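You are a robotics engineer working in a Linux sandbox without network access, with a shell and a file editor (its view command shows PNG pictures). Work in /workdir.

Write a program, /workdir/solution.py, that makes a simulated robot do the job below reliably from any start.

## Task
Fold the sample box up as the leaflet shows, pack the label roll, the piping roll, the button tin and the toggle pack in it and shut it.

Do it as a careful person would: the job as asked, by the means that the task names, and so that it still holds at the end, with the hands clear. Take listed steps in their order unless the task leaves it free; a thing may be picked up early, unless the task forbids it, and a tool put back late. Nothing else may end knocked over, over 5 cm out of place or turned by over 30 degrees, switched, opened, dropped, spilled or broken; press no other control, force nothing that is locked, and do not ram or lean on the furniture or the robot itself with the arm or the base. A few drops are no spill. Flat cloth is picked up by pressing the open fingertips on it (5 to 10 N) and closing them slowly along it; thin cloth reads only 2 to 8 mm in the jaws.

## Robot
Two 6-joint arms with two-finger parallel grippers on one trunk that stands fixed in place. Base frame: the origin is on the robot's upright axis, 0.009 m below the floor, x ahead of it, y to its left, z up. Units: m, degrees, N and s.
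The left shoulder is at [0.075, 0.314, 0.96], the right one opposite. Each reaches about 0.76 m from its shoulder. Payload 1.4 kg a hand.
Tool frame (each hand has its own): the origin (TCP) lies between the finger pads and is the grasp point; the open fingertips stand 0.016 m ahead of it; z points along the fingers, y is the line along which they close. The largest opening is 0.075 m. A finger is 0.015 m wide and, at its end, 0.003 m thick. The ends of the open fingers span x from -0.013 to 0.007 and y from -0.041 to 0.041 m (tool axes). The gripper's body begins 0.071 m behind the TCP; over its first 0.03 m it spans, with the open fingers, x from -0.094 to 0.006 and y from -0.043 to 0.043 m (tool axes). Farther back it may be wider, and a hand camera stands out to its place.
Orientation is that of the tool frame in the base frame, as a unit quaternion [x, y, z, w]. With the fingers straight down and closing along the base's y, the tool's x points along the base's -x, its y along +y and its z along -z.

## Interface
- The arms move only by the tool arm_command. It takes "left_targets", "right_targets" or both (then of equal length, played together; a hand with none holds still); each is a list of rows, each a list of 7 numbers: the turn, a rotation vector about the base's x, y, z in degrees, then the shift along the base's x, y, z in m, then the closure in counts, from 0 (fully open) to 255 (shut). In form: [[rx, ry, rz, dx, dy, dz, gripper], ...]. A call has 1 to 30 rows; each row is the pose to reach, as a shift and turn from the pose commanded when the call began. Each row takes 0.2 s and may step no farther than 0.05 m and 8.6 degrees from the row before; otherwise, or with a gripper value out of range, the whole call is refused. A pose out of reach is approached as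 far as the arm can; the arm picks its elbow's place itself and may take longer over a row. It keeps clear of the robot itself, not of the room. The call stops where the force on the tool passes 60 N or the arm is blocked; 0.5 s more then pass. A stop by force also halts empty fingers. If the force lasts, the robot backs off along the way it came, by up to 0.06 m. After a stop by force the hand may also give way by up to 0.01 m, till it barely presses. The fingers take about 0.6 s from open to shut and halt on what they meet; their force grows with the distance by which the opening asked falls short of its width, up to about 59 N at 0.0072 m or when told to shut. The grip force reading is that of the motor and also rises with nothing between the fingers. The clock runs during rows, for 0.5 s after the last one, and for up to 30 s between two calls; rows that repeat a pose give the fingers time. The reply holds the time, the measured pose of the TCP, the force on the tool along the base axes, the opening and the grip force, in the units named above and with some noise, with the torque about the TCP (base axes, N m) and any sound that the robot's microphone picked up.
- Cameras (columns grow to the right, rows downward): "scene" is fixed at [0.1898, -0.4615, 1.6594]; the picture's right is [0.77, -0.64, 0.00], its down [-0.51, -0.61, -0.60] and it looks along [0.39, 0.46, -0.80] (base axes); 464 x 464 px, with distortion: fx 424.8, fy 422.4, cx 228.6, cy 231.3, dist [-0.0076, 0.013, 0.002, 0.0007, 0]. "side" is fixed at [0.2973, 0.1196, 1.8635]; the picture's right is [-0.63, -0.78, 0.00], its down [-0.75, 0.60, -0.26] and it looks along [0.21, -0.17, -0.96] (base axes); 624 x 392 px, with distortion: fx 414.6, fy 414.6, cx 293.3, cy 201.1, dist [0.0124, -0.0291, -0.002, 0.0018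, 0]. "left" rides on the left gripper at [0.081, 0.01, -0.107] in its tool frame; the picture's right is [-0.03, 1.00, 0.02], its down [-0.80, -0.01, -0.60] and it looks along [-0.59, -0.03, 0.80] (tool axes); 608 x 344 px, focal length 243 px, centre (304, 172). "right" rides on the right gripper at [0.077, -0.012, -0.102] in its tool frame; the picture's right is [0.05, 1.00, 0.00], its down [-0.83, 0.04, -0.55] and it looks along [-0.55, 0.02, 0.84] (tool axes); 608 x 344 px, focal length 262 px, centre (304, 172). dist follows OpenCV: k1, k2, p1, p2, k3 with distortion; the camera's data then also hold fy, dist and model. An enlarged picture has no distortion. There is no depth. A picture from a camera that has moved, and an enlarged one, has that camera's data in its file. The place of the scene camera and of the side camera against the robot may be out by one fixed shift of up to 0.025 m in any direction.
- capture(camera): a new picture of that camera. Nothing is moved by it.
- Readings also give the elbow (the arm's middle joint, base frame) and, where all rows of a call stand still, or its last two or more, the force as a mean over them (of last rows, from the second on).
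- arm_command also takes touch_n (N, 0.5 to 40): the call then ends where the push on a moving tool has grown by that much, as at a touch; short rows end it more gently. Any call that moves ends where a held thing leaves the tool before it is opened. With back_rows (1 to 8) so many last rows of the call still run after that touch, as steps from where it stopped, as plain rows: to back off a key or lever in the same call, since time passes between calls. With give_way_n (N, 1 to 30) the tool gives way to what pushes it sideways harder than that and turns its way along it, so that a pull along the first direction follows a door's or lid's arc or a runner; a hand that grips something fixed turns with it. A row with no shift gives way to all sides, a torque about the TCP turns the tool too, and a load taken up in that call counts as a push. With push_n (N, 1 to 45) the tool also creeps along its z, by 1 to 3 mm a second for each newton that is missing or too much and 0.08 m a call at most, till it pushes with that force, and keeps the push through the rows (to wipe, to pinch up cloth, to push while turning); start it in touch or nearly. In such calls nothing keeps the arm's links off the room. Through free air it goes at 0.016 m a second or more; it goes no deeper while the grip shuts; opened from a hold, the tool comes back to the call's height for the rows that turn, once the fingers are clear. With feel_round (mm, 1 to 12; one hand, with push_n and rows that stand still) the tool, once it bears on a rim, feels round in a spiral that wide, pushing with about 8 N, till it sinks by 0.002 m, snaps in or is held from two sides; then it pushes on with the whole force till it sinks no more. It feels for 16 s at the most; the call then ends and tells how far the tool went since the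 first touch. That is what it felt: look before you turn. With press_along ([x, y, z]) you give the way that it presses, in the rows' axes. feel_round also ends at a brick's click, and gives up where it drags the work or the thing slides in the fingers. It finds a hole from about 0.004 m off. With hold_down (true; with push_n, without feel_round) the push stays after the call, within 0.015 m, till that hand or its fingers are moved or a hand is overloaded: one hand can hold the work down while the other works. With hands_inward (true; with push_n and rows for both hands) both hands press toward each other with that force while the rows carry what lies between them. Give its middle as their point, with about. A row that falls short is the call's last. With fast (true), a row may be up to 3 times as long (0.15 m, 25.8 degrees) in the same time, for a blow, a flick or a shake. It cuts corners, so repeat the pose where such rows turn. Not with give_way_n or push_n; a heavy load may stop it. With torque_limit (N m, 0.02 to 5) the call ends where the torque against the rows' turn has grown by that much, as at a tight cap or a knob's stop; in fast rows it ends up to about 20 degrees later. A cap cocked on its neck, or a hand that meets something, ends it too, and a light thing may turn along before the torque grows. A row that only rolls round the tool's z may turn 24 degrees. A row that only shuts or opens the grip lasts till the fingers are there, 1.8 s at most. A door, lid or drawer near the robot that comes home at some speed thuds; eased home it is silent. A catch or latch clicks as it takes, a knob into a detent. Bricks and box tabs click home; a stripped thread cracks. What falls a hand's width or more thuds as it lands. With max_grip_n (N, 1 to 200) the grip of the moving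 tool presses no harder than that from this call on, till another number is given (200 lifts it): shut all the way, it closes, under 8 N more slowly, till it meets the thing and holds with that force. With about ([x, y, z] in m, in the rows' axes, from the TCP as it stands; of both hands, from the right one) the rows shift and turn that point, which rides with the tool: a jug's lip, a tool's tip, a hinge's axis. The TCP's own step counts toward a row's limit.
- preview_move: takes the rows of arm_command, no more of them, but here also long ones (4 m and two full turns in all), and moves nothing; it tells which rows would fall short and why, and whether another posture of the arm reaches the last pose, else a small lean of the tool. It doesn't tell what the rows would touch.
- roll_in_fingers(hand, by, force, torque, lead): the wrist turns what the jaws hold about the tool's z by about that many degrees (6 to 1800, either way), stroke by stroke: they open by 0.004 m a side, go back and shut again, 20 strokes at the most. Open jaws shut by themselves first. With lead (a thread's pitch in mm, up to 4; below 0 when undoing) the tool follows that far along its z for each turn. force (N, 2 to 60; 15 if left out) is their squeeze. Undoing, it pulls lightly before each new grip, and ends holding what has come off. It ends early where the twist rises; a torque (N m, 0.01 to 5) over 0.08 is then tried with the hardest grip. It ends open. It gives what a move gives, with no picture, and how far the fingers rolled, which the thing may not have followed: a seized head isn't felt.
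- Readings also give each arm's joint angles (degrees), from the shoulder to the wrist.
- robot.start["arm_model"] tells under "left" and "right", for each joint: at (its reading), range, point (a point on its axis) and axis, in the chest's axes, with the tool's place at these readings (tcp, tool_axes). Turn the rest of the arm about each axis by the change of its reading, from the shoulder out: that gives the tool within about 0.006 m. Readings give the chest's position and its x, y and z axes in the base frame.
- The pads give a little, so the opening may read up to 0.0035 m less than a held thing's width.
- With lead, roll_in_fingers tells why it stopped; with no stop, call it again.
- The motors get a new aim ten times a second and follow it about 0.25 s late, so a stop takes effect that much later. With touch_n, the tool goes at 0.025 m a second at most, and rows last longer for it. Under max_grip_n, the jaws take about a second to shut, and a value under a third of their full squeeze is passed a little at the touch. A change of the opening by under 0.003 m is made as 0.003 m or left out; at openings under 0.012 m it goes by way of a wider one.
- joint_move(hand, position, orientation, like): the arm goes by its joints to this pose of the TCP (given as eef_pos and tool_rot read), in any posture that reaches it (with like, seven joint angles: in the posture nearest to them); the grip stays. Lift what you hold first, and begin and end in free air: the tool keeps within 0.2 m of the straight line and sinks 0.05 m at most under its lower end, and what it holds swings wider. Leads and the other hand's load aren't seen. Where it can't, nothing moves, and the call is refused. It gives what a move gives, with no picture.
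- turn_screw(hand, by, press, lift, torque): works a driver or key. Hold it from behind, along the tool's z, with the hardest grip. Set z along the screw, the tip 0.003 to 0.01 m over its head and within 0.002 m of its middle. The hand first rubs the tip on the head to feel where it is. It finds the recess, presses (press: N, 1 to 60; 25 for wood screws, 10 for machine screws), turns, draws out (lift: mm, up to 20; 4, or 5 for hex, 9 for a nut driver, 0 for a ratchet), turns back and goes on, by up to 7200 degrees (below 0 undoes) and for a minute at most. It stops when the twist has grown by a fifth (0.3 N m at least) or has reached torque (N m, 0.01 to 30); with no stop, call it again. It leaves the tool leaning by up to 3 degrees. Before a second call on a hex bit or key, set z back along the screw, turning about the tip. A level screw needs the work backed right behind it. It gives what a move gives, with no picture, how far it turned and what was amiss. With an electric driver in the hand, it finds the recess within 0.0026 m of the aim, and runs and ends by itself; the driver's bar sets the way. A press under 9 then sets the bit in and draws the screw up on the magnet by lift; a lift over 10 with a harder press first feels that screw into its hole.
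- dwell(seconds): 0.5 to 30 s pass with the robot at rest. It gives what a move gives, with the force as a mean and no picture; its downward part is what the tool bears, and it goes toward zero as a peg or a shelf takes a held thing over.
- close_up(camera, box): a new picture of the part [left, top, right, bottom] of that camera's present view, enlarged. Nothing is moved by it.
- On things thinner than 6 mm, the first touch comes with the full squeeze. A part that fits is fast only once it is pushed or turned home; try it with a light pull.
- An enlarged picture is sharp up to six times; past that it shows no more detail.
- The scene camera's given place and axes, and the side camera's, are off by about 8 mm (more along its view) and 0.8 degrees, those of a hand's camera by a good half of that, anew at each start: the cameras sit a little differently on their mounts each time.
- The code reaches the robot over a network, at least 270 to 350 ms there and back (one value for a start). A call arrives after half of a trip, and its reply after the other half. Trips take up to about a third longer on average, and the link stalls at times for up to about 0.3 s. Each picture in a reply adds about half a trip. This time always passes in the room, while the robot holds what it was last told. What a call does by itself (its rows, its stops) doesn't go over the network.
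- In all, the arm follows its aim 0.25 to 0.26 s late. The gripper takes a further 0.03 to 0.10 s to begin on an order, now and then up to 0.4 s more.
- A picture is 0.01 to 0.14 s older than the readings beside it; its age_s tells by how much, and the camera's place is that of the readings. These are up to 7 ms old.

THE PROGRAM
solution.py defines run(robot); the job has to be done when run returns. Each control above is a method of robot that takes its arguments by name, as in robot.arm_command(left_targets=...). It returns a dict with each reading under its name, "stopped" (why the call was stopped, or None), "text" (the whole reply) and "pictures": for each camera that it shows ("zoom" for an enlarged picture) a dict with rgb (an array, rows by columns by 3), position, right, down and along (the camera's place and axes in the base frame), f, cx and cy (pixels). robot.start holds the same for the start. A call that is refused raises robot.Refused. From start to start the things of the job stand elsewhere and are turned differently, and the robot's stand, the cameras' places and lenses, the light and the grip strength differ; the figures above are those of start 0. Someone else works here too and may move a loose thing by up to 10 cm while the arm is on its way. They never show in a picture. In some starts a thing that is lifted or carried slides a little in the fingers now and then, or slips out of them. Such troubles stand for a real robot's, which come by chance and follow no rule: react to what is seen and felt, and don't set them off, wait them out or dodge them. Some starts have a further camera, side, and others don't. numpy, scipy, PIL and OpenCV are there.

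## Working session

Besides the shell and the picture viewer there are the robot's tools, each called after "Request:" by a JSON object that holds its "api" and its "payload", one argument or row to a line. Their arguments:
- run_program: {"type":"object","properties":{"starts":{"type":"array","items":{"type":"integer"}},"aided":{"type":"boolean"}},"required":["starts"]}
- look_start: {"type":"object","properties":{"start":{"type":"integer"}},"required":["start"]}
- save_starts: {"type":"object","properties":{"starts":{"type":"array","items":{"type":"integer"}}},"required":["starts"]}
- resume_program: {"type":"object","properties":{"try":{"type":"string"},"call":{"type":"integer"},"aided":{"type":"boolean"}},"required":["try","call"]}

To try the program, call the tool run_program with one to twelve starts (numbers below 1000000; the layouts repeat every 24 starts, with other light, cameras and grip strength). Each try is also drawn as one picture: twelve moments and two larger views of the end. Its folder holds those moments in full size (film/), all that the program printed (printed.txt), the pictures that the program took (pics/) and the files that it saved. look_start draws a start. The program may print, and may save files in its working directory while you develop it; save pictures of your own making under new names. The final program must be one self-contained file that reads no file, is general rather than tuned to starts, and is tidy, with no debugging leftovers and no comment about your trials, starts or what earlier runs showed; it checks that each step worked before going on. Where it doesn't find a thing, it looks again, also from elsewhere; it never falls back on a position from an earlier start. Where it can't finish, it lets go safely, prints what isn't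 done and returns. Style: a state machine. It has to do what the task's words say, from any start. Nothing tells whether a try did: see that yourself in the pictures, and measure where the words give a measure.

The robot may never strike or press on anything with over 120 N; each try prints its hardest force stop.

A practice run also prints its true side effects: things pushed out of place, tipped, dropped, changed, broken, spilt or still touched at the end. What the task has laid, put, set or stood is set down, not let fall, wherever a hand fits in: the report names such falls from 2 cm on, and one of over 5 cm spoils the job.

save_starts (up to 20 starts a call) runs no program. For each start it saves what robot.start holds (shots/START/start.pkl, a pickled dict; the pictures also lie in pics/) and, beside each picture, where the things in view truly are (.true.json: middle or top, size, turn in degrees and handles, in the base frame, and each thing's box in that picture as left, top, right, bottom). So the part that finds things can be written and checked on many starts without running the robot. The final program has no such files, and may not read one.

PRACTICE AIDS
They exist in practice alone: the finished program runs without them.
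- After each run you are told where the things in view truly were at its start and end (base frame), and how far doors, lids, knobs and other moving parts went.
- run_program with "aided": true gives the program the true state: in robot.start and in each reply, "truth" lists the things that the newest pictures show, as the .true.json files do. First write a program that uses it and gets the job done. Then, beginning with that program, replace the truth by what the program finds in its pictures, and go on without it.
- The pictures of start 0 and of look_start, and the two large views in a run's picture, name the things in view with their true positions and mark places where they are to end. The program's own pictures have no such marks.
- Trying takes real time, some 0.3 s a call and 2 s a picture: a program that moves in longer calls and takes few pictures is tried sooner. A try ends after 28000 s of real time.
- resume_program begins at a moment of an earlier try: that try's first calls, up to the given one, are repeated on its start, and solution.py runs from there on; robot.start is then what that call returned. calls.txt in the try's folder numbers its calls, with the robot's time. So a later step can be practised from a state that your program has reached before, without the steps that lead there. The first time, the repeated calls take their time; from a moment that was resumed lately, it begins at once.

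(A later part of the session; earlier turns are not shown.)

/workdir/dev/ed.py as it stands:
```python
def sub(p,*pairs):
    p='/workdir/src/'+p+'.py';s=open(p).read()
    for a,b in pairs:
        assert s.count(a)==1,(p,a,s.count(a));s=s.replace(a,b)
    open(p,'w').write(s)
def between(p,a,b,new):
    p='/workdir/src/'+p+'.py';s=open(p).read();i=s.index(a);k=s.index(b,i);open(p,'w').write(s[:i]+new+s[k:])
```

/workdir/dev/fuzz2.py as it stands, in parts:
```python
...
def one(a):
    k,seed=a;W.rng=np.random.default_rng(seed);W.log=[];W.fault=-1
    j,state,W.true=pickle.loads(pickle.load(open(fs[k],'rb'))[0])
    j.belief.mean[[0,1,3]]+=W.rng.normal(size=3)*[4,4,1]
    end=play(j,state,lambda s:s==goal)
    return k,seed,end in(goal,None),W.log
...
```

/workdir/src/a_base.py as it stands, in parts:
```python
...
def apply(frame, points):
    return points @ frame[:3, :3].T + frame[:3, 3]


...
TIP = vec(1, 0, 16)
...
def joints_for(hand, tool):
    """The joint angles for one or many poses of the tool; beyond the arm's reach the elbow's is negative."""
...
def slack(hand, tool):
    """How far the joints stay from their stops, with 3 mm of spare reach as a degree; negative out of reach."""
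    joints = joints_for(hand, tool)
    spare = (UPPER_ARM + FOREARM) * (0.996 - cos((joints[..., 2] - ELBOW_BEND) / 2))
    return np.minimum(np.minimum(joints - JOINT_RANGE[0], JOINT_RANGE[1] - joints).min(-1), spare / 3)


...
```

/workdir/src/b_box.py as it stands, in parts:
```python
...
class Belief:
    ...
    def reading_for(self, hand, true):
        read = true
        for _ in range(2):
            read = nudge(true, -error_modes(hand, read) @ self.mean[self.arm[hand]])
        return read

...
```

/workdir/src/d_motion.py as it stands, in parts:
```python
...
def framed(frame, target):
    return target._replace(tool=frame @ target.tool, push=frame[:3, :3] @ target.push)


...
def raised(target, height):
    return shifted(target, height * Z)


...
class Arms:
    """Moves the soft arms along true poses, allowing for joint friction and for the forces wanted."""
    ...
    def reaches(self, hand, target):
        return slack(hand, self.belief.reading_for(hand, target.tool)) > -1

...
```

```bash
cd /workdir && export OMP_NUM_THREADS=1 && cat > /tmp/f5.py <<'E'
import sys; sys.path.insert(0,'/workdir/dev')
k,seed=map(int,sys.argv[1:3]);sys.argv=sys.argv[:1]
from fuzz2 import *
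_g=Arms.go
def go(s,paths,**k):
    try: return _g(s,paths,**k)
    except Trouble:
        for h,p in paths.items():
            print(h,'arm err',s.belief.mean[s.belief.arm[h]]*10)
            for t in p:
                r=s.belief.reading_for(h,t.tool);print(apply(t.tool,TIP),joints_for(h,r),'%.1f %.1f'%(slack(h,t.tool),slack(h,r)))
        raise SystemExit
Arms.go=go
one((k,seed))
E
python3 /tmp/f5.py 14 6; grep -n "JOINT_RANGE =" src/a_base.py; grep -n "def reading_for" -B14 -A12 src/b_box.py
```

```text
right arm err [ 11.  -5.  -0. -17.  -2.   7.  -8.  -8.  -2.  -1. -17.   3.   0.   6.  -0.   6.  -0.   0.  -0.  -0.   0.   0.  -0.   0.  -0.  -0.   0.   0.  -0.   0.  -0.  -0.   0.   0.  -0.   0.  -0.  -0.   0.
   0.  -0.   1.   1.  -1.   0.   0.  -0.   1.   5.  -3.   0.   0.  -0.   2.  -4.   2.   0.   3.  -1.   4.   0.   1.   2.  -1.  -0.  -2.   1.   0.   1.  -5.   0.  -3.   0.   0.  -3.  -1.  -0.  -0.
   0.   0.  -0.  -0.   0.  -0.   0.   0.  -0.  -0.   0.  -0.]
[ 286. -369.  930.] [-15.  -1. 113.  68.  90. -15.] 24.2 20.4
[ 286. -369.  930.] [-15.  -1. 113.  68.  90. -15.] 24.2 20.4
[ 371. -366.  933.] [-11.  12.  98.  65.  90. -13.] 27.3 23.5
[ 455. -351.  926.] [ -7.  24.  83.  61.  90. -11.] 30.3 26.5
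[ 531. -323.  908.] [-3. 37. 68. 58. 90. -9.] 19.3 18.4
[ 597. -285.  882.] [ 1. 50. 53. 56. 90. -6.] 10.2 9.3
[ 650. -238.  850.] [ 5. 63. 37. 53. 90. -4.] 3.7 2.9
[ 685. -186.  813.] [ 9. 74. 26. 48. 90. -2.] 0.0 0.3
[ 685. -186.  808.] [ 9. 78. 20. 51. 90. -2.] 0.4 -5.5
107:JOINT_RANGE = vec([-148, -88, 25, -88, 2, -118], [173, 118, 175, 88, 178, 118])
249-
250-    def loosen(self, shift, turn):
251-        """The box may have slid by about this much."""
252-        self.cov[self.PLANAR, self.PLANAR] += np.square([shift, shift, turn])
253-
254-    def unsettle(self, folds, spread):
255-        """Those of these folds that have been bent may have given by about this much."""
256-        for fold in folds:
257-            if self.angle(fold) > 10 and self.doubt(fold) < spread and fold not in self.locked:
258-                self.expect(fold, self.angle(fold), spread)
259-
260-    def true_pose(self, hand, read):
261-        return nudge(read, error_modes(hand, read) @ self.mean[self.arm[hand]])
262-
263:    def reading_for(self, hand, true):
264-        read = true
265-        for _ in range(2):
266-            read = nudge(true, -error_modes(hand, read) @ self.mean[self.arm[hand]])
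267-        return read
268-
269-    def camera(self, view):
270-        return self.true_pose(view.hand, view.tool) @ nudge(view.mount, self.mean[self.mount[view.hand]])
271-
272-    def see_fingertips(self, view, gap):
273-        """Learns how the camera sits on the hand from where both fingertips show."""
274-        tips = vec(*[(6, side * (gap / 2 + 1.9), 16) for side in (-1, 1)])
275-        found = [find_fingertip(view, tip) for tip in tips]
```

```bash
cd /workdir && export OMP_NUM_THREADS=1 && python3 - <<'E'
import sys; sys.path[:0]=['dev']
from ed import sub
sub('e_bench',
("""            if count > 2:
                merits""","""            if count > 2 and self.arms.reaches(hand, framed(belief.box, raised(start, 72))):
                merits"""))
E
./build final && time timeout 570 python3 dev/fuzz2.py 16 11,14,19
```

```text
14 6 !right hand cannot reach @fold_sides>crease_any>bring>g>shove>hold>visit_alone>visit>travel ... !right hand cannot reach @fold_sides>crease_any>bring>g>shove>hold>visit_alone>visit>travel
11 [1, 3, 2, 4, 3, 4, 4, 3, 5, 4, 2, 3, 2, 3, 3, 3]
14 [3, 3, 3, 0, 0, 3, 'X', 3, 1, 2, 3, 4, 1, 0, 4, 0]
19 [0, 0, 0, 3, 3, 3, 3, 3, 0, 5, 0, 0, 5, 3, 3, 4]
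real	2m45.937s
user	5m18.679s
sys	0m5.257s
```

```bash
cd /workdir && export OMP_NUM_THREADS=1 && python3 - <<'E'
import sys; sys.path[:0]=['dev']
from ed import sub
sub('e_bench',
("""            if count > 2 and self.arms.reaches(hand, framed(belief.box, raised(start, 72))):
""","""            if count > 2 and self.arms.reaches(hand, framed(belief.box, raised(start, 70))):
"""))
E
./build final && time timeout 570 python3 dev/fuzz2.py 40 14
```

```text
14 [3, 3, 3, 0, 0, 3, 3, 3, 1, 2, 3, 4, 1, 0, 4, 0, 0, 4, 0, 0, 0, 2, 3, 0, 4, 1, 0, 3, 3, 8, 3, 4, 3, 0, 0, 0, 3, 4, 0, 3]
real	2m4.611s
user	4m0.155s
sys	0m4.682s
```

```bash
cd /workdir && export OMP_NUM_THREADS=1 && time timeout 1500 python3 dev/fuzz2.py 4 0,1,2,3,4,5,6,7,8,9,10,11,12,13,14,15,16,17,18,19,20,21,22,23 end 2>&1 | cut -c1-420
```

```text
Still running in the background as job /tmp/bash_jobs.1000/6413e8b9a6de (pid 23325).
```

```bash
cat /tmp/bash_jobs.1000/6413e8b9a6de/stdout /tmp/bash_jobs.1000/6413e8b9a6de/stderr; cd /workdir; awk 'length>120' solution.py | wc -l; python3 -c "import solution"
```

```text
0 [1, 2, 2, 2]
1 [1, 1, 2, 2]
2 [0, 0, 0, 0]
3 [0, 0, 0, 0]
4 [0, 0, 0, 0]
5 [0, 0, 0, 1]
6 [0, 0, 0, 1]
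7 [3, 2, 2, 5]
8 [3, 3, 2, 3]
9 [1, 1, 1, 1]
10 [1, 1, 1, 1]
11 [1, 3, 2, 4]
12 [0, 0, 0, 0]
13 [0, 0, 0, 0]
14 [3, 3, 3, 0]
15 [2, 1, 2, 2]
16 [2, 2, 2, 2]
17 [0, 0, 0, 0]
18 [2, 0, 2, 0]
19 [0, 0, 0, 3]
20 [2, 2, 2, 2]
21 [2, 2, 1, 2]
22 [0, 0, 0, 0]
23 [1, 1, 1, 2]

real	17m26.866s
user	33m5.914s
sys	0m54.002s
0
```

```bash
cd /workdir && cp solution.py dev/final_133.py
```

```text
(no output)
```

Request:
{"api": "run_program", "payload": {
  "starts": [2016,2034,2022,2024,2032,2035,2030,2027,2017,2019,2025,2037],
  "aided": false
}}

```text
start 2016: the program ran to its end; ended at 1821 s after 671 calls; force stops 0; side effects: none; picture: runs/133_start2016/film.png
truly, at the start (base frame, m): sample box middle [0.462, 0.105, 0.75], turned -63.0 degrees; label roll middle [0.498, -0.111, 0.759]; sample box inside top [0.464, 0.106, 0.752], turned -63.0 degrees; piping roll middle [0.482, -0.208, 0.759]; button tin middle [0.45, 0.304, 0.759], turned 62.0 degrees; toggle pack middle [0.584, 0.346, 0.76], turned -33.0 degrees; sample box inner wall middle [0.33, 0.038, 0.75], turned to -0.0 degrees (shut 90.0, open 0.0); sample box wall top middle [0.353, 0.05, 0.75], turned to -0.0 degrees (shut 90.0, open 0.0); sample box front wall middle [0.377, 0.062, 0.75], turned to -0.0 degrees (shut 90.0, open 0.0); sample box right front ear middle [0.425, -0.037, 0.75], turned to -0.0 degrees (shut 90.0, open 0.0); sample box left front ear middle [0.326, 0.159, 0.75], turned to -0.0 degrees (shut 90.0, open 0.0); sample box right side middle [0.512, 0.006, 0.75], turned to 0.0 degrees (shut 90.0, open 0.0); sample box left side middle [0.413, 0.203, 0.75], turned to 0.0 degrees (shut 90.0, open 0.0); sample box back wall middle [0.547, 0.148,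 0.75], turned to -0.0 degrees (shut 90.0, open 0.0); sample box right back ear middle [0.596, 0.049, 0.75], turned to 0.0 degrees (shut 90.0, open 0.0); sample box left back ear middle [0.497, 0.246, 0.75], turned to 0.0 degrees (shut 90.0, open 0.0)
truly, at the end (base frame, m): sample box middle [0.55, 0.032, 0.75], turned 54.0 degrees; label roll middle [0.503, -0.407, 0.758]; sample box inside top [0.548, 0.033, 0.752], turned 54.0 degrees; piping roll middle [0.476, -0.31, 0.759]; button tin middle [0.424, 0.351, 0.759], turned 69.0 degrees; toggle pack middle [0.52, 0.376, 0.76], turned 10.0 degrees; sample box lid flap middle [0.33, 0.19, 0.75], turned to 0.1 degrees (shut 90.0, open 0.0); sample box right lid wing middle [0.443, 0.206, 0.768], turned to 98.9 degrees (shut 90.0, open 0.0); sample box lid middle [0.4, 0.14, 0.75], turned to 0.0 degrees (shut 90.0, open 0.0); sample box left lid wing middle [0.339, 0.062, 0.756], turned to 20.0 degrees (shut 90.0, open 0.0); sample box right back ear middle [0.53, 0.121, 0.774], turned to 89.7 degrees (shut 90.0, open 0.0); sample box back wall middle [0.473, 0.087, 0.75], turned to -0.0 degrees (shut 90.0, open 0.0); sample box left back ear middle [0.46, 0.023, 0.773], turned to 90.2 degrees (shut 90.0, open 0.0); sample box left side middle [0.5, -0.038, 0.774], turned to 91.1 degrees (shut 90.0, open 0.0)
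truly, parts that move: sample box inner wall turns from 90 (shut) to 0 (open) degrees: -0 at the start, -0 to 109.1 on the way, 92 at the end; sample box wall top turns from 90 (shut) to 0 (open) degrees: -0 at the start, -0 to 97.5 on the way, 87.1 at the end; sample box front wall turns from 90 (shut) to 0 (open) degrees: -0 at the start, -0 to 91.3 on the way, 89.4 at the end; sample box right front ear turns from 90 (shut) to 0 (open) degrees: -0 at the start, -11.6 to 148.8 on the way, 89.6 at the end; sample box left front ear turns from 90 (shut) to 0 (open) degrees: -0 at the start, -14.2 to 148.8 on the way, 89.6 at the end; sample box right side turns from 90 (shut) to 0 (open) degrees: 0 at the start, 0 to 140 on the way, 89 at the end; sample box left side turns from 90 (shut) to 0 (open) degrees: 0 at the start, 0 to 141.3 on the way, 91.1 at the end; sample box back wall turns from 90 (shut) to 0 (open) degrees: -0 at the start, -0.9 to 0.3 on the way, -0 at the end
Not done: fold up the lid's wings.
Not done: fold up the lid's flap.
Not done: fold up the back wall.
Not done: pack the things.
Not done: shut the lid.

start 2034: the program ran to its end; ended at 1721 s after 598 calls; force stops 0; side effects: none; picture: runs/133_start2034/film.png
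truly, at the start (base frame, m): sample box middle [0.448, -0.134, 0.738], turned -99.0 degrees; label roll middle [0.366, -0.33, 0.746]; sample box inside top [0.449, -0.135, 0.739], turned -99.0 degrees; piping roll middle [0.692, 0.217, 0.747]; button tin middle [0.614, 0.133, 0.746], turned 22.0 degrees; toggle pack middle [0.558, -0.388, 0.746], turned -68.0 degrees; sample box right front ear middle [0.335, -0.228, 0.738], turned to -0.0 degrees (shut 90.0, open 0.0); sample box right side middle [0.431, -0.243, 0.738], turned to 0.0 degrees (shut 90.0, open 0.0); sample box front wall middle [0.353, -0.12, 0.738], turned to -0.0 degrees (shut 90.0, open 0.0); sample box wall top middle [0.327, -0.116, 0.738], turned to -0.0 degrees (shut 90.0, open 0.0); sample box inner wall middle [0.301, -0.112, 0.738], turned to -0.0 degrees (shut 90.0, open 0.0); sample box right back ear middle [0.525, -0.257, 0.738], turned to 0.0 degrees (shut 90.0, open 0.0); sample box back wall middle [0.542, -0.149, 0.738], turned to -0.0 degrees (shut 90.0, open 0.0); sample box left front ear middle [0.368, -0.011, 0.738], turned to -0.0 degrees (shut 90.0, open 0.0); sample box left side middle [0.464, -0.025, 0.738], turned to 0.0 degrees (shut 90.0, open 0.0); sample box right lid wing middle [0.619, -0.261, 0.738], turned to 0.0 degrees (shut 90.0, open 0.0)
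truly, at the end (base frame, m): sample box middle [0.415, -0.061, 0.738], turned -4.0 degrees; label roll middle [0.378, -0.078, 0.749]; sample box inside top [0.415, -0.06, 0.739], turned -4.0 degrees; piping roll middle [0.443, -0.034, 0.75]; button tin middle [0.378, -0.023, 0.749], turned -56.0 degrees; toggle pack middle [0.44, -0.09, 0.749], turned -5.0 degrees; sample box left front ear middle [0.352, -0.125, 0.761], turned to 89.6 degrees (shut 90.0, open 0.0); sample box wall top middle [0.409, -0.13, 0.785], turned to 86.6 degrees (shut 90.0, open 0.0); sample box front wall middle [0.409, -0.133, 0.761], turned to 89.4 degrees (shut 90.0, open 0.0); sample box inner wall middle [0.41, -0.126, 0.762], turned to 92.5 degrees (shut 90.0, open 0.0); sample box lid flap middle [0.41, -0.121, 0.767], turned to 87.2 degrees (shut 90.0, open 0.0); sample box right front ear middle [0.466, -0.134, 0.761], turned to 89.6 degrees (shut 90.0, open 0.0); sample box left side middle [0.328, -0.055, 0.761], turned to 89.7 degrees (shut 90.0, open 0.0); sample box left lid wing middle [0.335, -0.051, 0.768], turned to 95.1 degrees (shut 90.0, open 0.0); sample box lid middle [0.415, -0.054, 0.785], turned to 92.3 degrees (shut 90.0, open 0.0); sample box left back ear middle [0.36, 0.011, 0.761], turned to 89.4 degrees (shut 90.0, open 0.0)
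truly, parts that move: sample box right front ear turns from 90 (shut) to 0 (open) degrees: -0 at the start, -12.8 to 147 on the way, 89.6 at the end; sample box right side turns from 90 (shut) to 0 (open) degrees: 0 at the start, 0 to 140.6 on the way, 90.5 at the end; sample box front wall turns from 90 (shut) to 0 (open) degrees: -0 at the start, -0 to 91.4 on the way, 89.4 at the end; sample box wall top turns from 90 (shut) to 0 (open) degrees: -0 at the start, -0 to 97.5 on the way, 86.6 at the end; sample box inner wall turns from 90 (shut) to 0 (open) degrees: -0 at the start, -0 to 100.3 on the way, 92.5 at the end; sample box right back ear turns from 90 (shut) to 0 (open) degrees: 0 at the start, -12.8 to 153.3 on the way, 89.4 at the end; sample box back wall turns from 90 (shut) to 0 (open) degrees: -0 at the start, -1 to 90.6 on the way, 87.3 at the end; sample box left front ear turns from 90 (shut) to 0 (open) degrees: -0 at the start, -18 to 149.9 on the way, 89.6 at the end
While trying to fold up the lid's wings: the box is not where it was.
While trying to pack the things: the box is not where it was.

start 2022: the program ran to its end; ended at 1705 s after 582 calls; force stops 0; side effects: none; picture: runs/133_start2022/film.png
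truly, at the start (base frame, m): sample box middle [0.48, -0.082, 0.746], turned -54.0 degrees; label roll middle [0.549, -0.304, 0.754]; sample box inside top [0.481, -0.081, 0.747], turned -54.0 degrees; piping roll middle [0.63, 0.17, 0.753]; button tin middle [0.373, 0.173, 0.753], turned 82.0 degrees; toggle pack middle [0.402, -0.308, 0.754], turned -110.0 degrees; sample box left front ear middle [0.336, -0.051, 0.746], turned to -0.0 degrees (shut 90.0, open 0.0); sample box left side middle [0.415, 0.006, 0.746], turned to 0.0 degrees (shut 90.0, open 0.0); sample box left back ear middle [0.492, 0.062, 0.746], turned to 0.0 degrees (shut 90.0, open 0.0); sample box front wall middle [0.403, -0.139, 0.746], turned to -0.0 degrees (shut 90.0, open 0.0); sample box wall top middle [0.381, -0.155, 0.746], turned to -0.0 degrees (shut 90.0, open 0.0); sample box inner wall middle [0.36, -0.17, 0.746], turned to 0.0 degrees (shut 90.0, open 0.0); sample box left lid wing middle [0.573, 0.109, 0.746], turned to 0.0 degrees (shut 90.0, open 0.0); sample box right front ear middle [0.466, -0.229, 0.746], turned to -0.0 degrees (shut 90.0, open 0.0); sample box back wall middle [0.557, -0.026, 0.746], turned to -0.0 degrees (shut 90.0, open 0.0)
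truly, at the end (base frame, m): sample box middle [0.409, -0.057, 0.746], turned 0.0 degrees; label roll middle [0.373, -0.076, 0.757]; sample box inside top [0.409, -0.056, 0.747], turned 0.0 degrees; piping roll middle [0.439, -0.025, 0.756]; toggle pack middle [0.447, -0.083, 0.757], turned -1.0 degrees; sample box left front ear middle [0.351, -0.125, 0.769], turned to 89.6 degrees (shut 90.0, open 0.0); sample box wall top middle [0.408, -0.126, 0.793], turned to 84.3 degrees (shut 90.0, open 0.0); sample box front wall middle [0.408, -0.129, 0.769], turned to 89.4 degrees (shut 90.0, open 0.0); sample box inner wall middle [0.408, -0.122, 0.77], turned to 94.8 degrees (shut 90.0, open 0.0); sample box lid flap middle [0.408, -0.117, 0.773], turned to 86.7 degrees (shut 90.0, open 0.0); sample box right front ear middle [0.465, -0.126, 0.769], turned to 89.6 degrees (shut 90.0, open 0.0); sample box left side middle [0.322, -0.057, 0.769], turned to 89.7 degrees (shut 90.0, open 0.0); sample box left lid wing middle [0.329, -0.053, 0.775], turned to 97.9 degrees (shut 90.0, open 0.0); sample box lid middle [0.409, -0.05, 0.792], turned to 92.9 degrees (shut 90.0, open 0.0); sample box left back ear middle [0.349, 0.011, 0.769], turned to 89.4 degrees (shut 90.0, open 0.0); sample box back wall middle [0.409, 0.015, 0.769], turned to 87.4 degrees (shut 90.0, open 0.0)
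truly, parts that move: sample box left front ear turns from 90 (shut) to 0 (open) degrees: -0 at the start, -0 to 148.6 on the way, 89.6 at the end; sample box left side turns from 90 (shut) to 0 (open) degrees: 0 at the start, 0 to 133.8 on the way, 89.7 at the end; sample box left back ear turns from 90 (shut) to 0 (open) degrees: 0 at the start, 0 to 154 on the way, 89.4 at the end; sample box front wall turns from 90 (shut) to 0 (open) degrees: -0 at the start, -0 to 91.3 on the way, 89.4 at the end; sample box wall top turns from 90 (shut) to 0 (open) degrees: -0 at the start, -0 to 97.5 on the way, 84.3 at the end; sample box inner wall turns from 90 (shut) to 0 (open) degrees: 0 at the start, 0 to 102.8 on the way, 94.8 at the end; sample box left lid wing turns from 90 (shut) to 0 (open) degrees: 0 at the start, 0 to 166.5 on the way, 97.9 at the end; sample box right front ear turns from 90 (shut) to 0 (open) degrees: -0 at the start, -4.9 to 148.7 on the way, 89.6 at the end

start 2024: the program ran to its end; ended at 1822 s after 621 calls; force stops 0; side effects: none; picture: runs/133_start2024/film.png
truly, at the start (base frame, m): sample box middle [0.456, -0.117, 0.738], turned -123.0 degrees; label roll middle [0.535, 0.099, 0.747]; sample box inside top [0.457, -0.118, 0.74], turned -123.0 degrees; piping roll middle [0.34, -0.315, 0.747]; button tin middle [0.535, -0.464, 0.747], turned 4.0 degrees; toggle pack middle [0.376, 0.151, 0.746], turned 140.0 degrees; sample box inner wall middle [0.33, -0.037, 0.738], turned to 0.0 degrees (shut 90.0, open 0.0); sample box wall top middle [0.353, -0.051, 0.738], turned to -0.0 degrees (shut 90.0, open 0.0); sample box front wall middle [0.375, -0.066, 0.738], turned to -0.0 degrees (shut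 90.0, open 0.0); sample box left front ear middle [0.433, 0.028, 0.738], turned to -0.0 degrees (shut 90.0, open 0.0); sample box right front ear middle [0.314, -0.157, 0.738], turned to -0.0 degrees (shut 90.0, open 0.0); sample box right side middle [0.396, -0.21, 0.738], turned to 0.0 degrees (shut 90.0, open 0.0); sample box right back ear middle [0.476, -0.261, 0.738], turned to 0.0 degrees (shut 90.0, open 0.0); sample box left side middle [0.515, -0.024, 0.738], turned to 0.0 degrees (shut 90.0, open 0.0); sample box back wall middle [0.536, -0.169, 0.738], turned to -0.0 degrees (shut 90.0, open 0.0); sample box right lid wing middle [0.56, -0.303, 0.738], turned to 0.0 degrees (shut 90.0, open 0.0)
truly, at the end (base frame, m): sample box middle [0.406, -0.059, 0.738], turned -2.0 degrees; label roll middle [0.433, -0.02, 0.75]; sample box inside top [0.406, -0.057, 0.74], turned -2.0 degrees; piping roll middle [0.368, -0.075, 0.75]; button tin middle [0.441, -0.074, 0.75], turned -163.0 degrees; toggle pack middle [0.38, -0.015, 0.749], turned 173.0 degrees; sample box left front ear middle [0.346, -0.125, 0.762], turned to 89.6 degrees (shut 90.0, open 0.0); sample box wall top middle [0.403, -0.127, 0.786], turned to 84.6 degrees (shut 90.0, open 0.0); sample box front wall middle [0.403, -0.131, 0.762], turned to 89.4 degrees (shut 90.0, open 0.0); sample box inner wall middle [0.403, -0.124, 0.763], turned to 94.5 degrees (shut 90.0, open 0.0); sample box lid flap middle [0.403, -0.119, 0.76], turned to 84.3 degrees (shut 90.0, open 0.0); sample box left side middle [0.319, -0.056, 0.762], turned to 90.1 degrees (shut 90.0, open 0.0); sample box left lid wing middle [0.325, -0.051, 0.764], turned to 93.6 degrees (shut 90.0, open 0.0); sample box lid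 middle [0.406, -0.052, 0.782], turned to 95.3 degrees (shut 90.0, open 0.0); sample box left back ear middle [0.348, 0.012, 0.762], turned to 89.4 degrees (shut 90.0, open 0.0); sample box back wall middle [0.408, 0.014, 0.762], turned to 87.5 degrees (shut 90.0, open 0.0)
truly, parts that move: sample box inner wall turns from 90 (shut) to 0 (open) degrees: 0 at the start, 0 to 109.7 on the way, 94.5 at the end; sample box wall top turns from 90 (shut) to 0 (open) degrees: -0 at the start, -0 to 97.9 on the way, 84.6 at the end; sample box front wall turns from 90 (shut) to 0 (open) degrees: -0 at the start, -0 to 91.4 on the way, 89.4 at the end; sample box left front ear turns from 90 (shut) to 0 (open) degrees: -0 at the start, -10.7 to 150 on the way, 89.6 at the end; sample box right front ear turns from 90 (shut) to 0 (open) degrees: -0 at the start, -16.7 to 150 on the way, 89.6 at the end; sample box right side turns from 90 (shut) to 0 (open) degrees: 0 at the start, 0 to 142.1 on the way, 91.6 at the end; sample box right back ear turns from 90 (shut) to 0 (open) degrees: 0 at the start, -16.7 to 152.6 on the way, 89.5 at the end; sample box left side turns from 90 (shut) to 0 (open) degrees: 0 at the start, 0 to 139.6 on the way, 90.1 at the end
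While trying to make room for the box: the toggle pack slipped out of the fingers.

start 2032: the program ran to its end; ended at 1789 s after 608 calls; force stops 0; side effects: none; picture: runs/133_start2032/film.png
truly, at the start (base frame, m): sample box middle [0.469, 0.172, 0.733], turned -69.0 degrees; label roll middle [0.42, -0.091, 0.741]; sample box inside top [0.47, 0.172, 0.734], turned -69.0 degrees; piping roll middle [0.4, 0.39, 0.741]; button tin middle [0.335, -0.039, 0.74], turned -110.0 degrees; toggle pack middle [0.27, 0.333, 0.74], turned -63.0 degrees; sample box left front ear middle [0.339, 0.24, 0.733], turned to -0.0 degrees (shut 90.0, open 0.0); sample box inner wall middle [0.329, 0.119, 0.733], turned to 0.0 degrees (shut 90.0, open 0.0); sample box right front ear middle [0.416, 0.034, 0.733], turned to -0.0 degrees (shut 90.0, open 0.0); sample box left side middle [0.43, 0.275, 0.733], turned to 0.0 degrees (shut 90.0, open 0.0); sample box wall top middle [0.354, 0.129, 0.733], turned to -0.0 degrees (shut 90.0, open 0.0); sample box front wall middle [0.379, 0.138, 0.733], turned to -0.0 degrees (shut 90.0, open 0.0); sample box left back ear middle [0.519, 0.308, 0.733], turned to 0.0 degrees (shut 90.0, open 0.0); sample box right side middle [0.507, 0.068, 0.733], turned to 0.0 degrees (shut 90.0, open 0.0); sample box back wall middle [0.558, 0.205, 0.733], turned to -0.0 degrees (shut 90.0, open 0.0); sample box left lid wing middle [0.61, 0.331, 0.733], turned to 0.0 degrees (shut 90.0, open 0.0)
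truly, at the end (base frame, m): sample box middle [0.398, -0.066, 0.733], turned 1.0 degrees; label roll middle [0.365, -0.094, 0.744]; sample box inside top [0.398, -0.064, 0.734], turned 1.0 degrees; piping roll middle [0.432, -0.029, 0.744]; toggle pack middle [0.359, -0.041, 0.743], turned 1.0 degrees; sample box left front ear middle [0.341, -0.135, 0.756], turned to 89.6 degrees (shut 90.0, open 0.0); sample box wall top middle [0.399, -0.135, 0.78], turned to 84.9 degrees (shut 90.0, open 0.0); sample box front wall middle [0.399, -0.138, 0.756], turned to 89.4 degrees (shut 90.0, open 0.0); sample box inner wall middle [0.399, -0.131, 0.757], turned to 94.2 degrees (shut 90.0, open 0.0); sample box lid flap middle [0.398, -0.126, 0.754], turned to 84.4 degrees (shut 90.0, open 0.0); sample box left side middle [0.311, -0.067, 0.756], turned to 90.0 degrees (shut 90.0, open 0.0); sample box left lid wing middle [0.319, -0.062, 0.759], turned to 99.9 degrees (shut 90.0, open 0.0); sample box lid middle [0.397, -0.059, 0.776], turned to 95.2 degrees (shut 90.0, open 0.0); sample box left back ear middle [0.337, 0.002, 0.756], turned to 89.4 degrees (shut 90.0, open 0.0); sample box right lid wing middle [0.477, -0.06, 0.759], turned to 99.3 degrees (shut 90.0, open 0.0); sample box right side middle [0.484, -0.065, 0.756], turned to 89.7 degrees (shut 90.0, open 0.0)
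truly, parts that move: sample box left front ear turns from 90 (shut) to 0 (open) degrees: -0 at the start, -12.4 to 148.7 on the way, 89.6 at the end; sample box inner wall turns from 90 (shut) to 0 (open) degrees: 0 at the start, 0 to 109.7 on the way, 94.2 at the end; sample box right front ear turns from 90 (shut) to 0 (open) degrees: -0 at the start, -4 to 149.5 on the way, 89.6 at the end; sample box left side turns from 90 (shut) to 0 (open) degrees: 0 at the start, 0 to 140.4 on the way, 90 at the end; sample box wall top turns from 90 (shut) to 0 (open) degrees: -0 at the start, -0 to 97.8 on the way, 84.9 at the end; sample box front wall turns from 90 (shut) to 0 (open) degrees: -0 at the start, -0 to 91.4 on the way, 89.4 at the end; sample box left back ear turns from 90 (shut) to 0 (open) degrees: 0 at the start, -12.4 to 153.2 on the way, 89.4 at the end; sample box right side turns from 90 (shut) to 0 (open) degrees: 0 at the start, 0 to 136.4 on the way, 89.7 at the end
While trying to make room for the box: the toggle pack slipped out of the fingers.

start 2035: the program ran to its end; ended at 1899 s after 656 calls; force stops 0; side effects: none; picture: runs/133_start2035/film.png
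truly, at the start (base frame, m): sample box middle [0.507, 0.14, 0.75], turned 98.0 degrees; label roll middle [0.519, 0.333, 0.758]; sample box inside top [0.506, 0.14, 0.752], turned 98.0 degrees; piping roll middle [0.473, -0.139, 0.758]; button tin middle [0.68, -0.117, 0.759], turned -47.0 degrees; toggle pack middle [0.444, 0.38, 0.759], turned -150.0 degrees; sample box right lid wing middle [0.308, 0.214, 0.75], turned to 0.0 degrees (shut 90.0, open 0.0); sample box right back ear middle [0.399, 0.237, 0.75], turned to 0.0 degrees (shut 90.0, open 0.0); sample box lid middle [0.324, 0.116, 0.75], turned to -0.0 degrees (shut 90.0, open 0.0); sample box back wall middle [0.413, 0.127, 0.75], turned to -0.0 degrees (shut 90.0, open 0.0); sample box lid flap middle [0.239, 0.104, 0.75], turned to -0.0 degrees (shut 90.0, open 0.0); sample box right side middle [0.493, 0.249, 0.75], turned to 0.0 degrees (shut 90.0, open 0.0); sample box left lid wing middle [0.334, 0.016, 0.75], turned to 0.0 degrees (shut 90.0, open 0.0); sample box left back ear middle [0.428, 0.019, 0.75], turned to 0.0 degrees (shut 90.0, open 0.0); sample box right front ear middle [0.589, 0.262, 0.75], turned to -0.0 degrees (shut 90.0, open 0.0); sample box left side middle [0.522, 0.031, 0.75], turned to 0.0 degrees (shut 90.0, open 0.0)
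truly, at the end (base frame, m): sample box middle [0.407, -0.059, 0.75], turned 3.0 degrees; label roll middle [0.435, -0.025, 0.761]; sample box inside top [0.407, -0.057, 0.752], turned 3.0 degrees; piping roll middle [0.375, -0.089, 0.761]; button tin middle [0.446, -0.081, 0.762], turned 27.0 degrees; toggle pack middle [0.371, -0.037, 0.762], turned -178.0 degrees; sample box left front ear middle [0.353, -0.13, 0.774], turned to 89.6 degrees (shut 90.0, open 0.0); sample box wall top middle [0.41, -0.127, 0.798], turned to 86.2 degrees (shut 90.0, open 0.0); sample box front wall middle [0.41, -0.13, 0.774], turned to 89.4 degrees (shut 90.0, open 0.0); sample box inner wall middle [0.41, -0.123, 0.775], turned to 92.9 degrees (shut 90.0, open 0.0); sample box lid flap middle [0.409, -0.119, 0.772], turned to 84.4 degrees (shut 90.0, open 0.0); sample box left side middle [0.32, -0.063, 0.774], turned to 90.0 degrees (shut 90.0, open 0.0); sample box left lid wing middle [0.327, -0.057, 0.777], turned to 97.1 degrees (shut 90.0, open 0.0); sample box right front ear middle [0.467, -0.124, 0.774], turned to 89.6 degrees (shut 90.0, open 0.0); sample box lid middle [0.406, -0.052, 0.794], turned to 95.2 degrees (shut 90.0, open 0.0); sample box left back ear middle [0.344, 0.007, 0.774], turned to 89.4 degrees (shut 90.0, open 0.0)
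truly, parts that move: sample box right lid wing turns from 90 (shut) to 0 (open) degrees: 0 at the start, 0 to 166.9 on the way, 98.4 at the end; sample box right back ear turns from 90 (shut) to 0 (open) degrees: 0 at the start, 0 to 153.7 on the way, 89.4 at the end; sample box lid turns from 90 (shut) to 0 (open) degrees: -0 at the start, -0.6 to 95.3 on the way, 95.2 at the end; sample box back wall turns from 90 (shut) to 0 (open) degrees: -0 at the start, -0.9 to 90.7 on the way, 87.5 at the end; sample box lid flap turns from 90 (shut) to 0 (open) degrees: -0 at the start, -0 to 118.9 on the way, 84.4 at the end; sample box right side turns from 90 (shut) to 0 (open) degrees: 0 at the start, 0 to 133.8 on the way, 89.7 at the end; sample box left lid wing turns from 90 (shut) to 0 (open) degrees: 0 at the start, 0 to 164.4 on the way, 97.1 at the end; sample box left back ear turns from 90 (shut) to 0 (open) degrees: 0 at the start, -5.2 to 153.9 on the way, 89.4 at the end

start 2030: the program ran to its end; ended at 1719 s after 595 calls; force stops 0; side effects: none; picture: runs/133_start2030/film.png
truly, at the start (base frame, m): sample box middle [0.493, -0.16, 0.738], turned 77.0 degrees; label roll middle [0.332, 0.109, 0.746]; sample box inside top [0.491, -0.16, 0.739], turned 77.0 degrees; piping roll middle [0.331, -0.414, 0.746]; button tin middle [0.465, -0.331, 0.746], turned 69.0 degrees; toggle pack middle [0.491, 0.143, 0.747], turned -17.0 degrees; sample box left back ear middle [0.376, -0.246, 0.738], turned to 0.0 degrees (shut 90.0, open 0.0); sample box right lid wing middle [0.332, -0.021, 0.738], turned to 0.0 degrees (shut 90.0, open 0.0); sample box left lid wing middle [0.287, -0.215, 0.738], turned to 0.0 degrees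 (shut 90.0, open 0.0); sample box left side middle [0.468, -0.268, 0.738], turned to 0.0 degrees (shut 90.0, open 0.0); sample box back wall middle [0.4, -0.139, 0.738], turned to -0.0 degrees (shut 90.0, open 0.0); sample box lid flap middle [0.229, -0.099, 0.738], turned to -0.0 degrees (shut 90.0, open 0.0); sample box lid middle [0.312, -0.119, 0.738], turned to -0.0 degrees (shut 90.0, open 0.0); sample box right back ear middle [0.425, -0.032, 0.738], turned to 0.0 degrees (shut 90.0, open 0.0); sample box left front ear middle [0.563, -0.289, 0.738], turned to -0.0 degrees (shut 90.0, open 0.0); sample box front wall middle [0.585, -0.181, 0.738], turned to -0.0 degrees (shut 90.0, open 0.0)
truly, at the end (base frame, m): sample box middle [0.382, -0.063, 0.738], turned -2.0 degrees; label roll middle [0.417, -0.036, 0.749]; sample box inside top [0.382, -0.061, 0.739], turned -2.0 degrees; piping roll middle [0.343, -0.081, 0.749]; button tin middle [0.416, -0.084, 0.749], turned 158.0 degrees; toggle pack middle [0.346, -0.019, 0.75], turned -9.0 degrees; sample box left front ear middle [0.322, -0.129, 0.761], turned to 89.6 degrees (shut 90.0, open 0.0); sample box wall top middle [0.379, -0.131, 0.785], turned to 87.9 degrees (shut 90.0, open 0.0); sample box front wall middle [0.379, -0.134, 0.762], turned to 89.4 degrees (shut 90.0, open 0.0); sample box inner wall middle [0.379, -0.127, 0.762], turned to 91.2 degrees (shut 90.0, open 0.0); sample box lid flap middle [0.379, -0.123, 0.767], turned to 87.2 degrees (shut 90.0, open 0.0); sample box right front ear middle [0.436, -0.133, 0.762], turned to 89.6 degrees (shut 90.0, open 0.0); sample box left side middle [0.296, -0.059, 0.762], turned to 90.4 degrees (shut 90.0, open 0.0); sample box left lid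 wing middle [0.303, -0.055, 0.768], turned to 99.7 degrees (shut 90.0, open 0.0); sample box lid middle [0.382, -0.055, 0.785], turned to 92.4 degrees (shut 90.0, open 0.0); sample box left back ear middle [0.325, 0.008, 0.761], turned to 89.4 degrees (shut 90.0, open 0.0)
truly, parts that move: sample box left back ear turns from 90 (shut) to 0 (open) degrees: 0 at the start, -13.2 to 153.6 on the way, 89.4 at the end; sample box right lid wing turns from 90 (shut) to 0 (open) degrees: 0 at the start, 0 to 168.5 on the way, 99.1 at the end; sample box left lid wing turns from 90 (shut) to 0 (open) degrees: 0 at the start, 0 to 169.2 on the way, 99.7 at the end; sample box left side turns from 90 (shut) to 0 (open) degrees: 0 at the start, 0 to 140.8 on the way, 90.4 at the end; sample box back wall turns from 90 (shut) to 0 (open) degrees: -0 at the start, -1.1 to 90.6 on the way, 87.3 at the end; sample box lid flap turns from 90 (shut) to 0 (open) degrees: -0 at the start, -0 to 116.8 on the way, 87.2 at the end; sample box lid turns from 90 (shut) to 0 (open) degrees: -0 at the start, -1.4 to 92.4 on the way, 92.4 at the end; sample box right back ear turns from 90 (shut) to 0 (open) degrees: 0 at the start, -14.7 to 154 on the way, 89.4 at the end
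While trying to fold up the lid's wings: the box is not where it was.

start 2027: the program ran to its end; ended at 2182 s after 806 calls; force stops 0; side effects: none; picture: runs/133_start2027/film.png
truly, at the start (base frame, m): sample box middle [0.559, 0.123, 0.742], turned 146.0 degrees; label roll middle [0.358, 0.287, 0.751]; sample box inside top [0.558, 0.121, 0.744], turned 146.0 degrees; piping roll middle [0.339, 0.141, 0.75]; button tin middle [0.535, -0.245, 0.75], turned 101.0 degrees; toggle pack middle [0.355, -0.246, 0.75], turned 117.0 degrees; sample box right side middle [0.467, 0.184, 0.742], turned to 0.0 degrees (shut 90.0, open 0.0); sample box right back ear middle [0.415, 0.105, 0.742], turned to 0.0 degrees (shut 90.0, open 0.0); sample box right front ear middle [0.521, 0.265, 0.742], turned to -0.0 degrees (shut 90.0, open 0.0); sample box right lid wing middle [0.371, 0.022, 0.742], turned to 0.0 degrees (shut 90.0, open 0.0); sample box lid flap middle [0.408, -0.102, 0.742], turned to 0.0 degrees (shut 90.0, open 0.0); sample box back wall middle [0.506, 0.044, 0.742], turned to -0.0 degrees (shut 90.0, open 0.0); sample box lid middle [0.456, -0.031, 0.742], turned to 0.0 degrees (shut 90.0, open 0.0); sample box front wall middle [0.612, 0.202, 0.742], turned to -0.0 degrees (shut 90.0, open 0.0); sample box wall top middle [0.627, 0.224, 0.742], turned to -0.0 degrees (shut 90.0, open 0.0); sample box inner wall middle [0.641, 0.246, 0.742], turned to 0.0 degrees (shut 90.0, open 0.0)
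truly, at the end (base frame, m): sample box middle [0.392, -0.056, 0.742], turned 1.0 degrees; label roll middle [0.425, -0.021, 0.754]; piping roll middle [0.353, -0.022, 0.753]; button tin middle [0.357, -0.077, 0.753], turned 96.0 degrees; toggle pack middle [0.427, -0.087, 0.753], turned -1.0 degrees; sample box left front ear middle [0.336, -0.125, 0.766], turned to 89.6 degrees (shut 90.0, open 0.0); sample box wall top middle [0.393, -0.124, 0.789], turned to 87.8 degrees (shut 90.0, open 0.0); sample box front wall middle [0.393, -0.128, 0.766], turned to 89.4 degrees (shut 90.0, open 0.0); sample box inner wall middle [0.393, -0.12, 0.766], turned to 91.4 degrees (shut 90.0, open 0.0); sample box lid flap middle [0.393, -0.116, 0.769], turned to 86.6 degrees (shut 90.0, open 0.0); sample box right front ear middle [0.451, -0.123, 0.766], turned to 89.6 degrees (shut 90.0, open 0.0); sample box left side middle [0.305, -0.058, 0.766], turned to 90.0 degrees (shut 90.0, open 0.0); sample box left lid wing middle [0.313, -0.053, 0.771], turned to 99.2 degrees (shut 90.0, open 0.0); sample box lid middle [0.392, -0.049, 0.789], turned to 93.0 degrees (shut 90.0, open 0.0); sample box right side middle [0.479, -0.054, 0.766], turned to 89.5 degrees (shut 90.0, open 0.0); sample box left back ear middle [0.33, 0.011, 0.766], turned to 89.4 degrees (shut 90.0, open 0.0)
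truly, parts that move: sample box right side turns from 90 (shut) to 0 (open) degrees: 0 at the start, 0 to 138.6 on the way, 89.5 at the end; sample box right back ear turns from 90 (shut) to 0 (open) degrees: 0 at the start, -8.5 to 153 on the way, 89.4 at the end; sample box right front ear turns from 90 (shut) to 0 (open) degrees: -0 at the start, -8.5 to 148.5 on the way, 89.6 at the end; sample box right lid wing turns from 90 (shut) to 0 (open) degrees: 0 at the start, 0 to 167.7 on the way, 98.8 at the end; sample box lid flap turns from 90 (shut) to 0 (open) degrees: 0 at the start, 0 to 116.5 on the way, 86.6 at the end; sample box back wall turns from 90 (shut) to 0 (open) degrees: -0 at the start, -0.8 to 90.7 on the way, 87.4 at the end; sample box lid turns from 90 (shut) to 0 (open) degrees: 0 at the start, -0.3 to 93 on the way, 93 at the end; sample box front wall turns from 90 (shut) to 0 (open) degrees: -0 at the start, -0 to 91.4 on the way, 89.4 at the end
While trying to fold up the sides: the right side is not between the fingers.
While trying to fold up the lid's wings: the box is not where it was.

start 2017: the program ran to its end; ended at 1735 s after 596 calls; force stops 0; side effects: none; picture: runs/133_start2017/film.png
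truly, at the start (base frame, m): sample box middle [0.499, 0.02, 0.744], turned 130.0 degrees; label roll middle [0.508, -0.382, 0.753]; sample box inside top [0.498, 0.019, 0.746], turned 130.0 degrees; piping roll middle [0.294, 0.119, 0.752]; button tin middle [0.308, -0.298, 0.753], turned -124.0 degrees; toggle pack middle [0.474, 0.223, 0.753], turned 146.0 degrees; sample box right back ear middle [0.356, 0.043, 0.744], turned to 0.0 degrees (shut 90.0, open 0.0); sample box lid flap middle [0.292, -0.154, 0.744], turned to 0.0 degrees (shut 90.0, open 0.0); sample box left lid wing middle [0.42, -0.177, 0.744], turned to 0.0 degrees (shut 90.0, open 0.0); sample box right side middle [0.428, 0.104, 0.744], turned to 0.0 degrees (shut 90.0, open 0.0); sample box lid middle [0.358, -0.099, 0.744], turned to 0.0 degrees (shut 90.0, open 0.0); sample box right lid wing middle [0.291, -0.025, 0.744], turned to 0.0 degrees (shut 90.0, open 0.0); sample box back wall middle [0.427, -0.041, 0.744], turned to -0.0 degrees (shut 90.0, open 0.0); sample box left back ear middle [0.498, -0.125, 0.744], turned to 0.0 degrees (shut 90.0, open 0.0); sample box right front ear middle [0.503, 0.167, 0.744], turned to -0.0 degrees (shut 90.0, open 0.0); sample box front wall middle [0.572, 0.082, 0.744], turned to -0.0 degrees (shut 90.0, open 0.0)
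truly, at the end (base frame, m): sample box middle [0.401, -0.056, 0.744], turned 1.0 degrees; label roll middle [0.366, -0.08, 0.756]; sample box inside top [0.401, -0.054, 0.746], turned 1.0 degrees; piping roll middle [0.435, -0.02, 0.755]; button tin middle [0.436, -0.073, 0.756], turned -35.0 degrees; sample box left front ear middle [0.345, -0.125, 0.768], turned to 89.6 degrees (shut 90.0, open 0.0); sample box wall top middle [0.402, -0.124, 0.792], turned to 85.9 degrees (shut 90.0, open 0.0); sample box front wall middle [0.402, -0.128, 0.768], turned to 89.4 degrees (shut 90.0, open 0.0); sample box inner wall middle [0.402, -0.121, 0.769], turned to 93.2 degrees (shut 90.0, open 0.0); sample box lid flap middle [0.402, -0.116, 0.773], turned to 87.3 degrees (shut 90.0, open 0.0); sample box left side middle [0.314, -0.057, 0.768], turned to 90.2 degrees (shut 90.0, open 0.0); sample box left lid wing middle [0.322, -0.053, 0.774], turned to 99.5 degrees (shut 90.0, open 0.0); sample box lid middle [0.401, -0.049, 0.792], turned to 92.2 degrees (shut 90.0, open 0.0); sample box left back ear middle [0.34, 0.012, 0.768], turned to 89.4 degrees (shut 90.0, open 0.0); sample box right lid wing middle [0.48, -0.051, 0.774], turned to 98.8 degrees (shut 90.0, open 0.0); sample box back wall middle [0.4, 0.017, 0.768], turned to 87.3 degrees (shut 90.0, open 0.0)
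truly, parts that move: sample box right back ear turns from 90 (shut) to 0 (open) degrees: 0 at the start, -20.1 to 153.9 on the way, 89.4 at the end; sample box lid flap turns from 90 (shut) to 0 (open) degrees: 0 at the start, 0 to 117.9 on the way, 87.3 at the end; sample box left lid wing turns from 90 (shut) to 0 (open) degrees: 0 at the start, 0 to 168.9 on the way, 99.5 at the end; sample box right side turns from 90 (shut) to 0 (open) degrees: 0 at the start, 0 to 143.3 on the way, 90.7 at the end; sample box lid turns from 90 (shut) to 0 (open) degrees: 0 at the start, -0.2 to 92.3 on the way, 92.2 at the end; sample box right lid wing turns from 90 (shut) to 0 (open) degrees: 0 at the start, 0 to 167.7 on the way, 98.8 at the end; sample box back wall turns from 90 (shut) to 0 (open) degrees: -0 at the start, -0.8 to 90.6 on the way, 87.3 at the end; sample box left back ear turns from 90 (shut) to 0 (open) degrees: 0 at the start, -14.4 to 154.3 on the way, 89.4 at the end
While trying to fold up the lid's wings: the box is not where it was.

start 2019: the program ran to its end; ended at 1697 s after 585 calls; force stops 0; side effects: none; picture: runs/133_start2019/film.png
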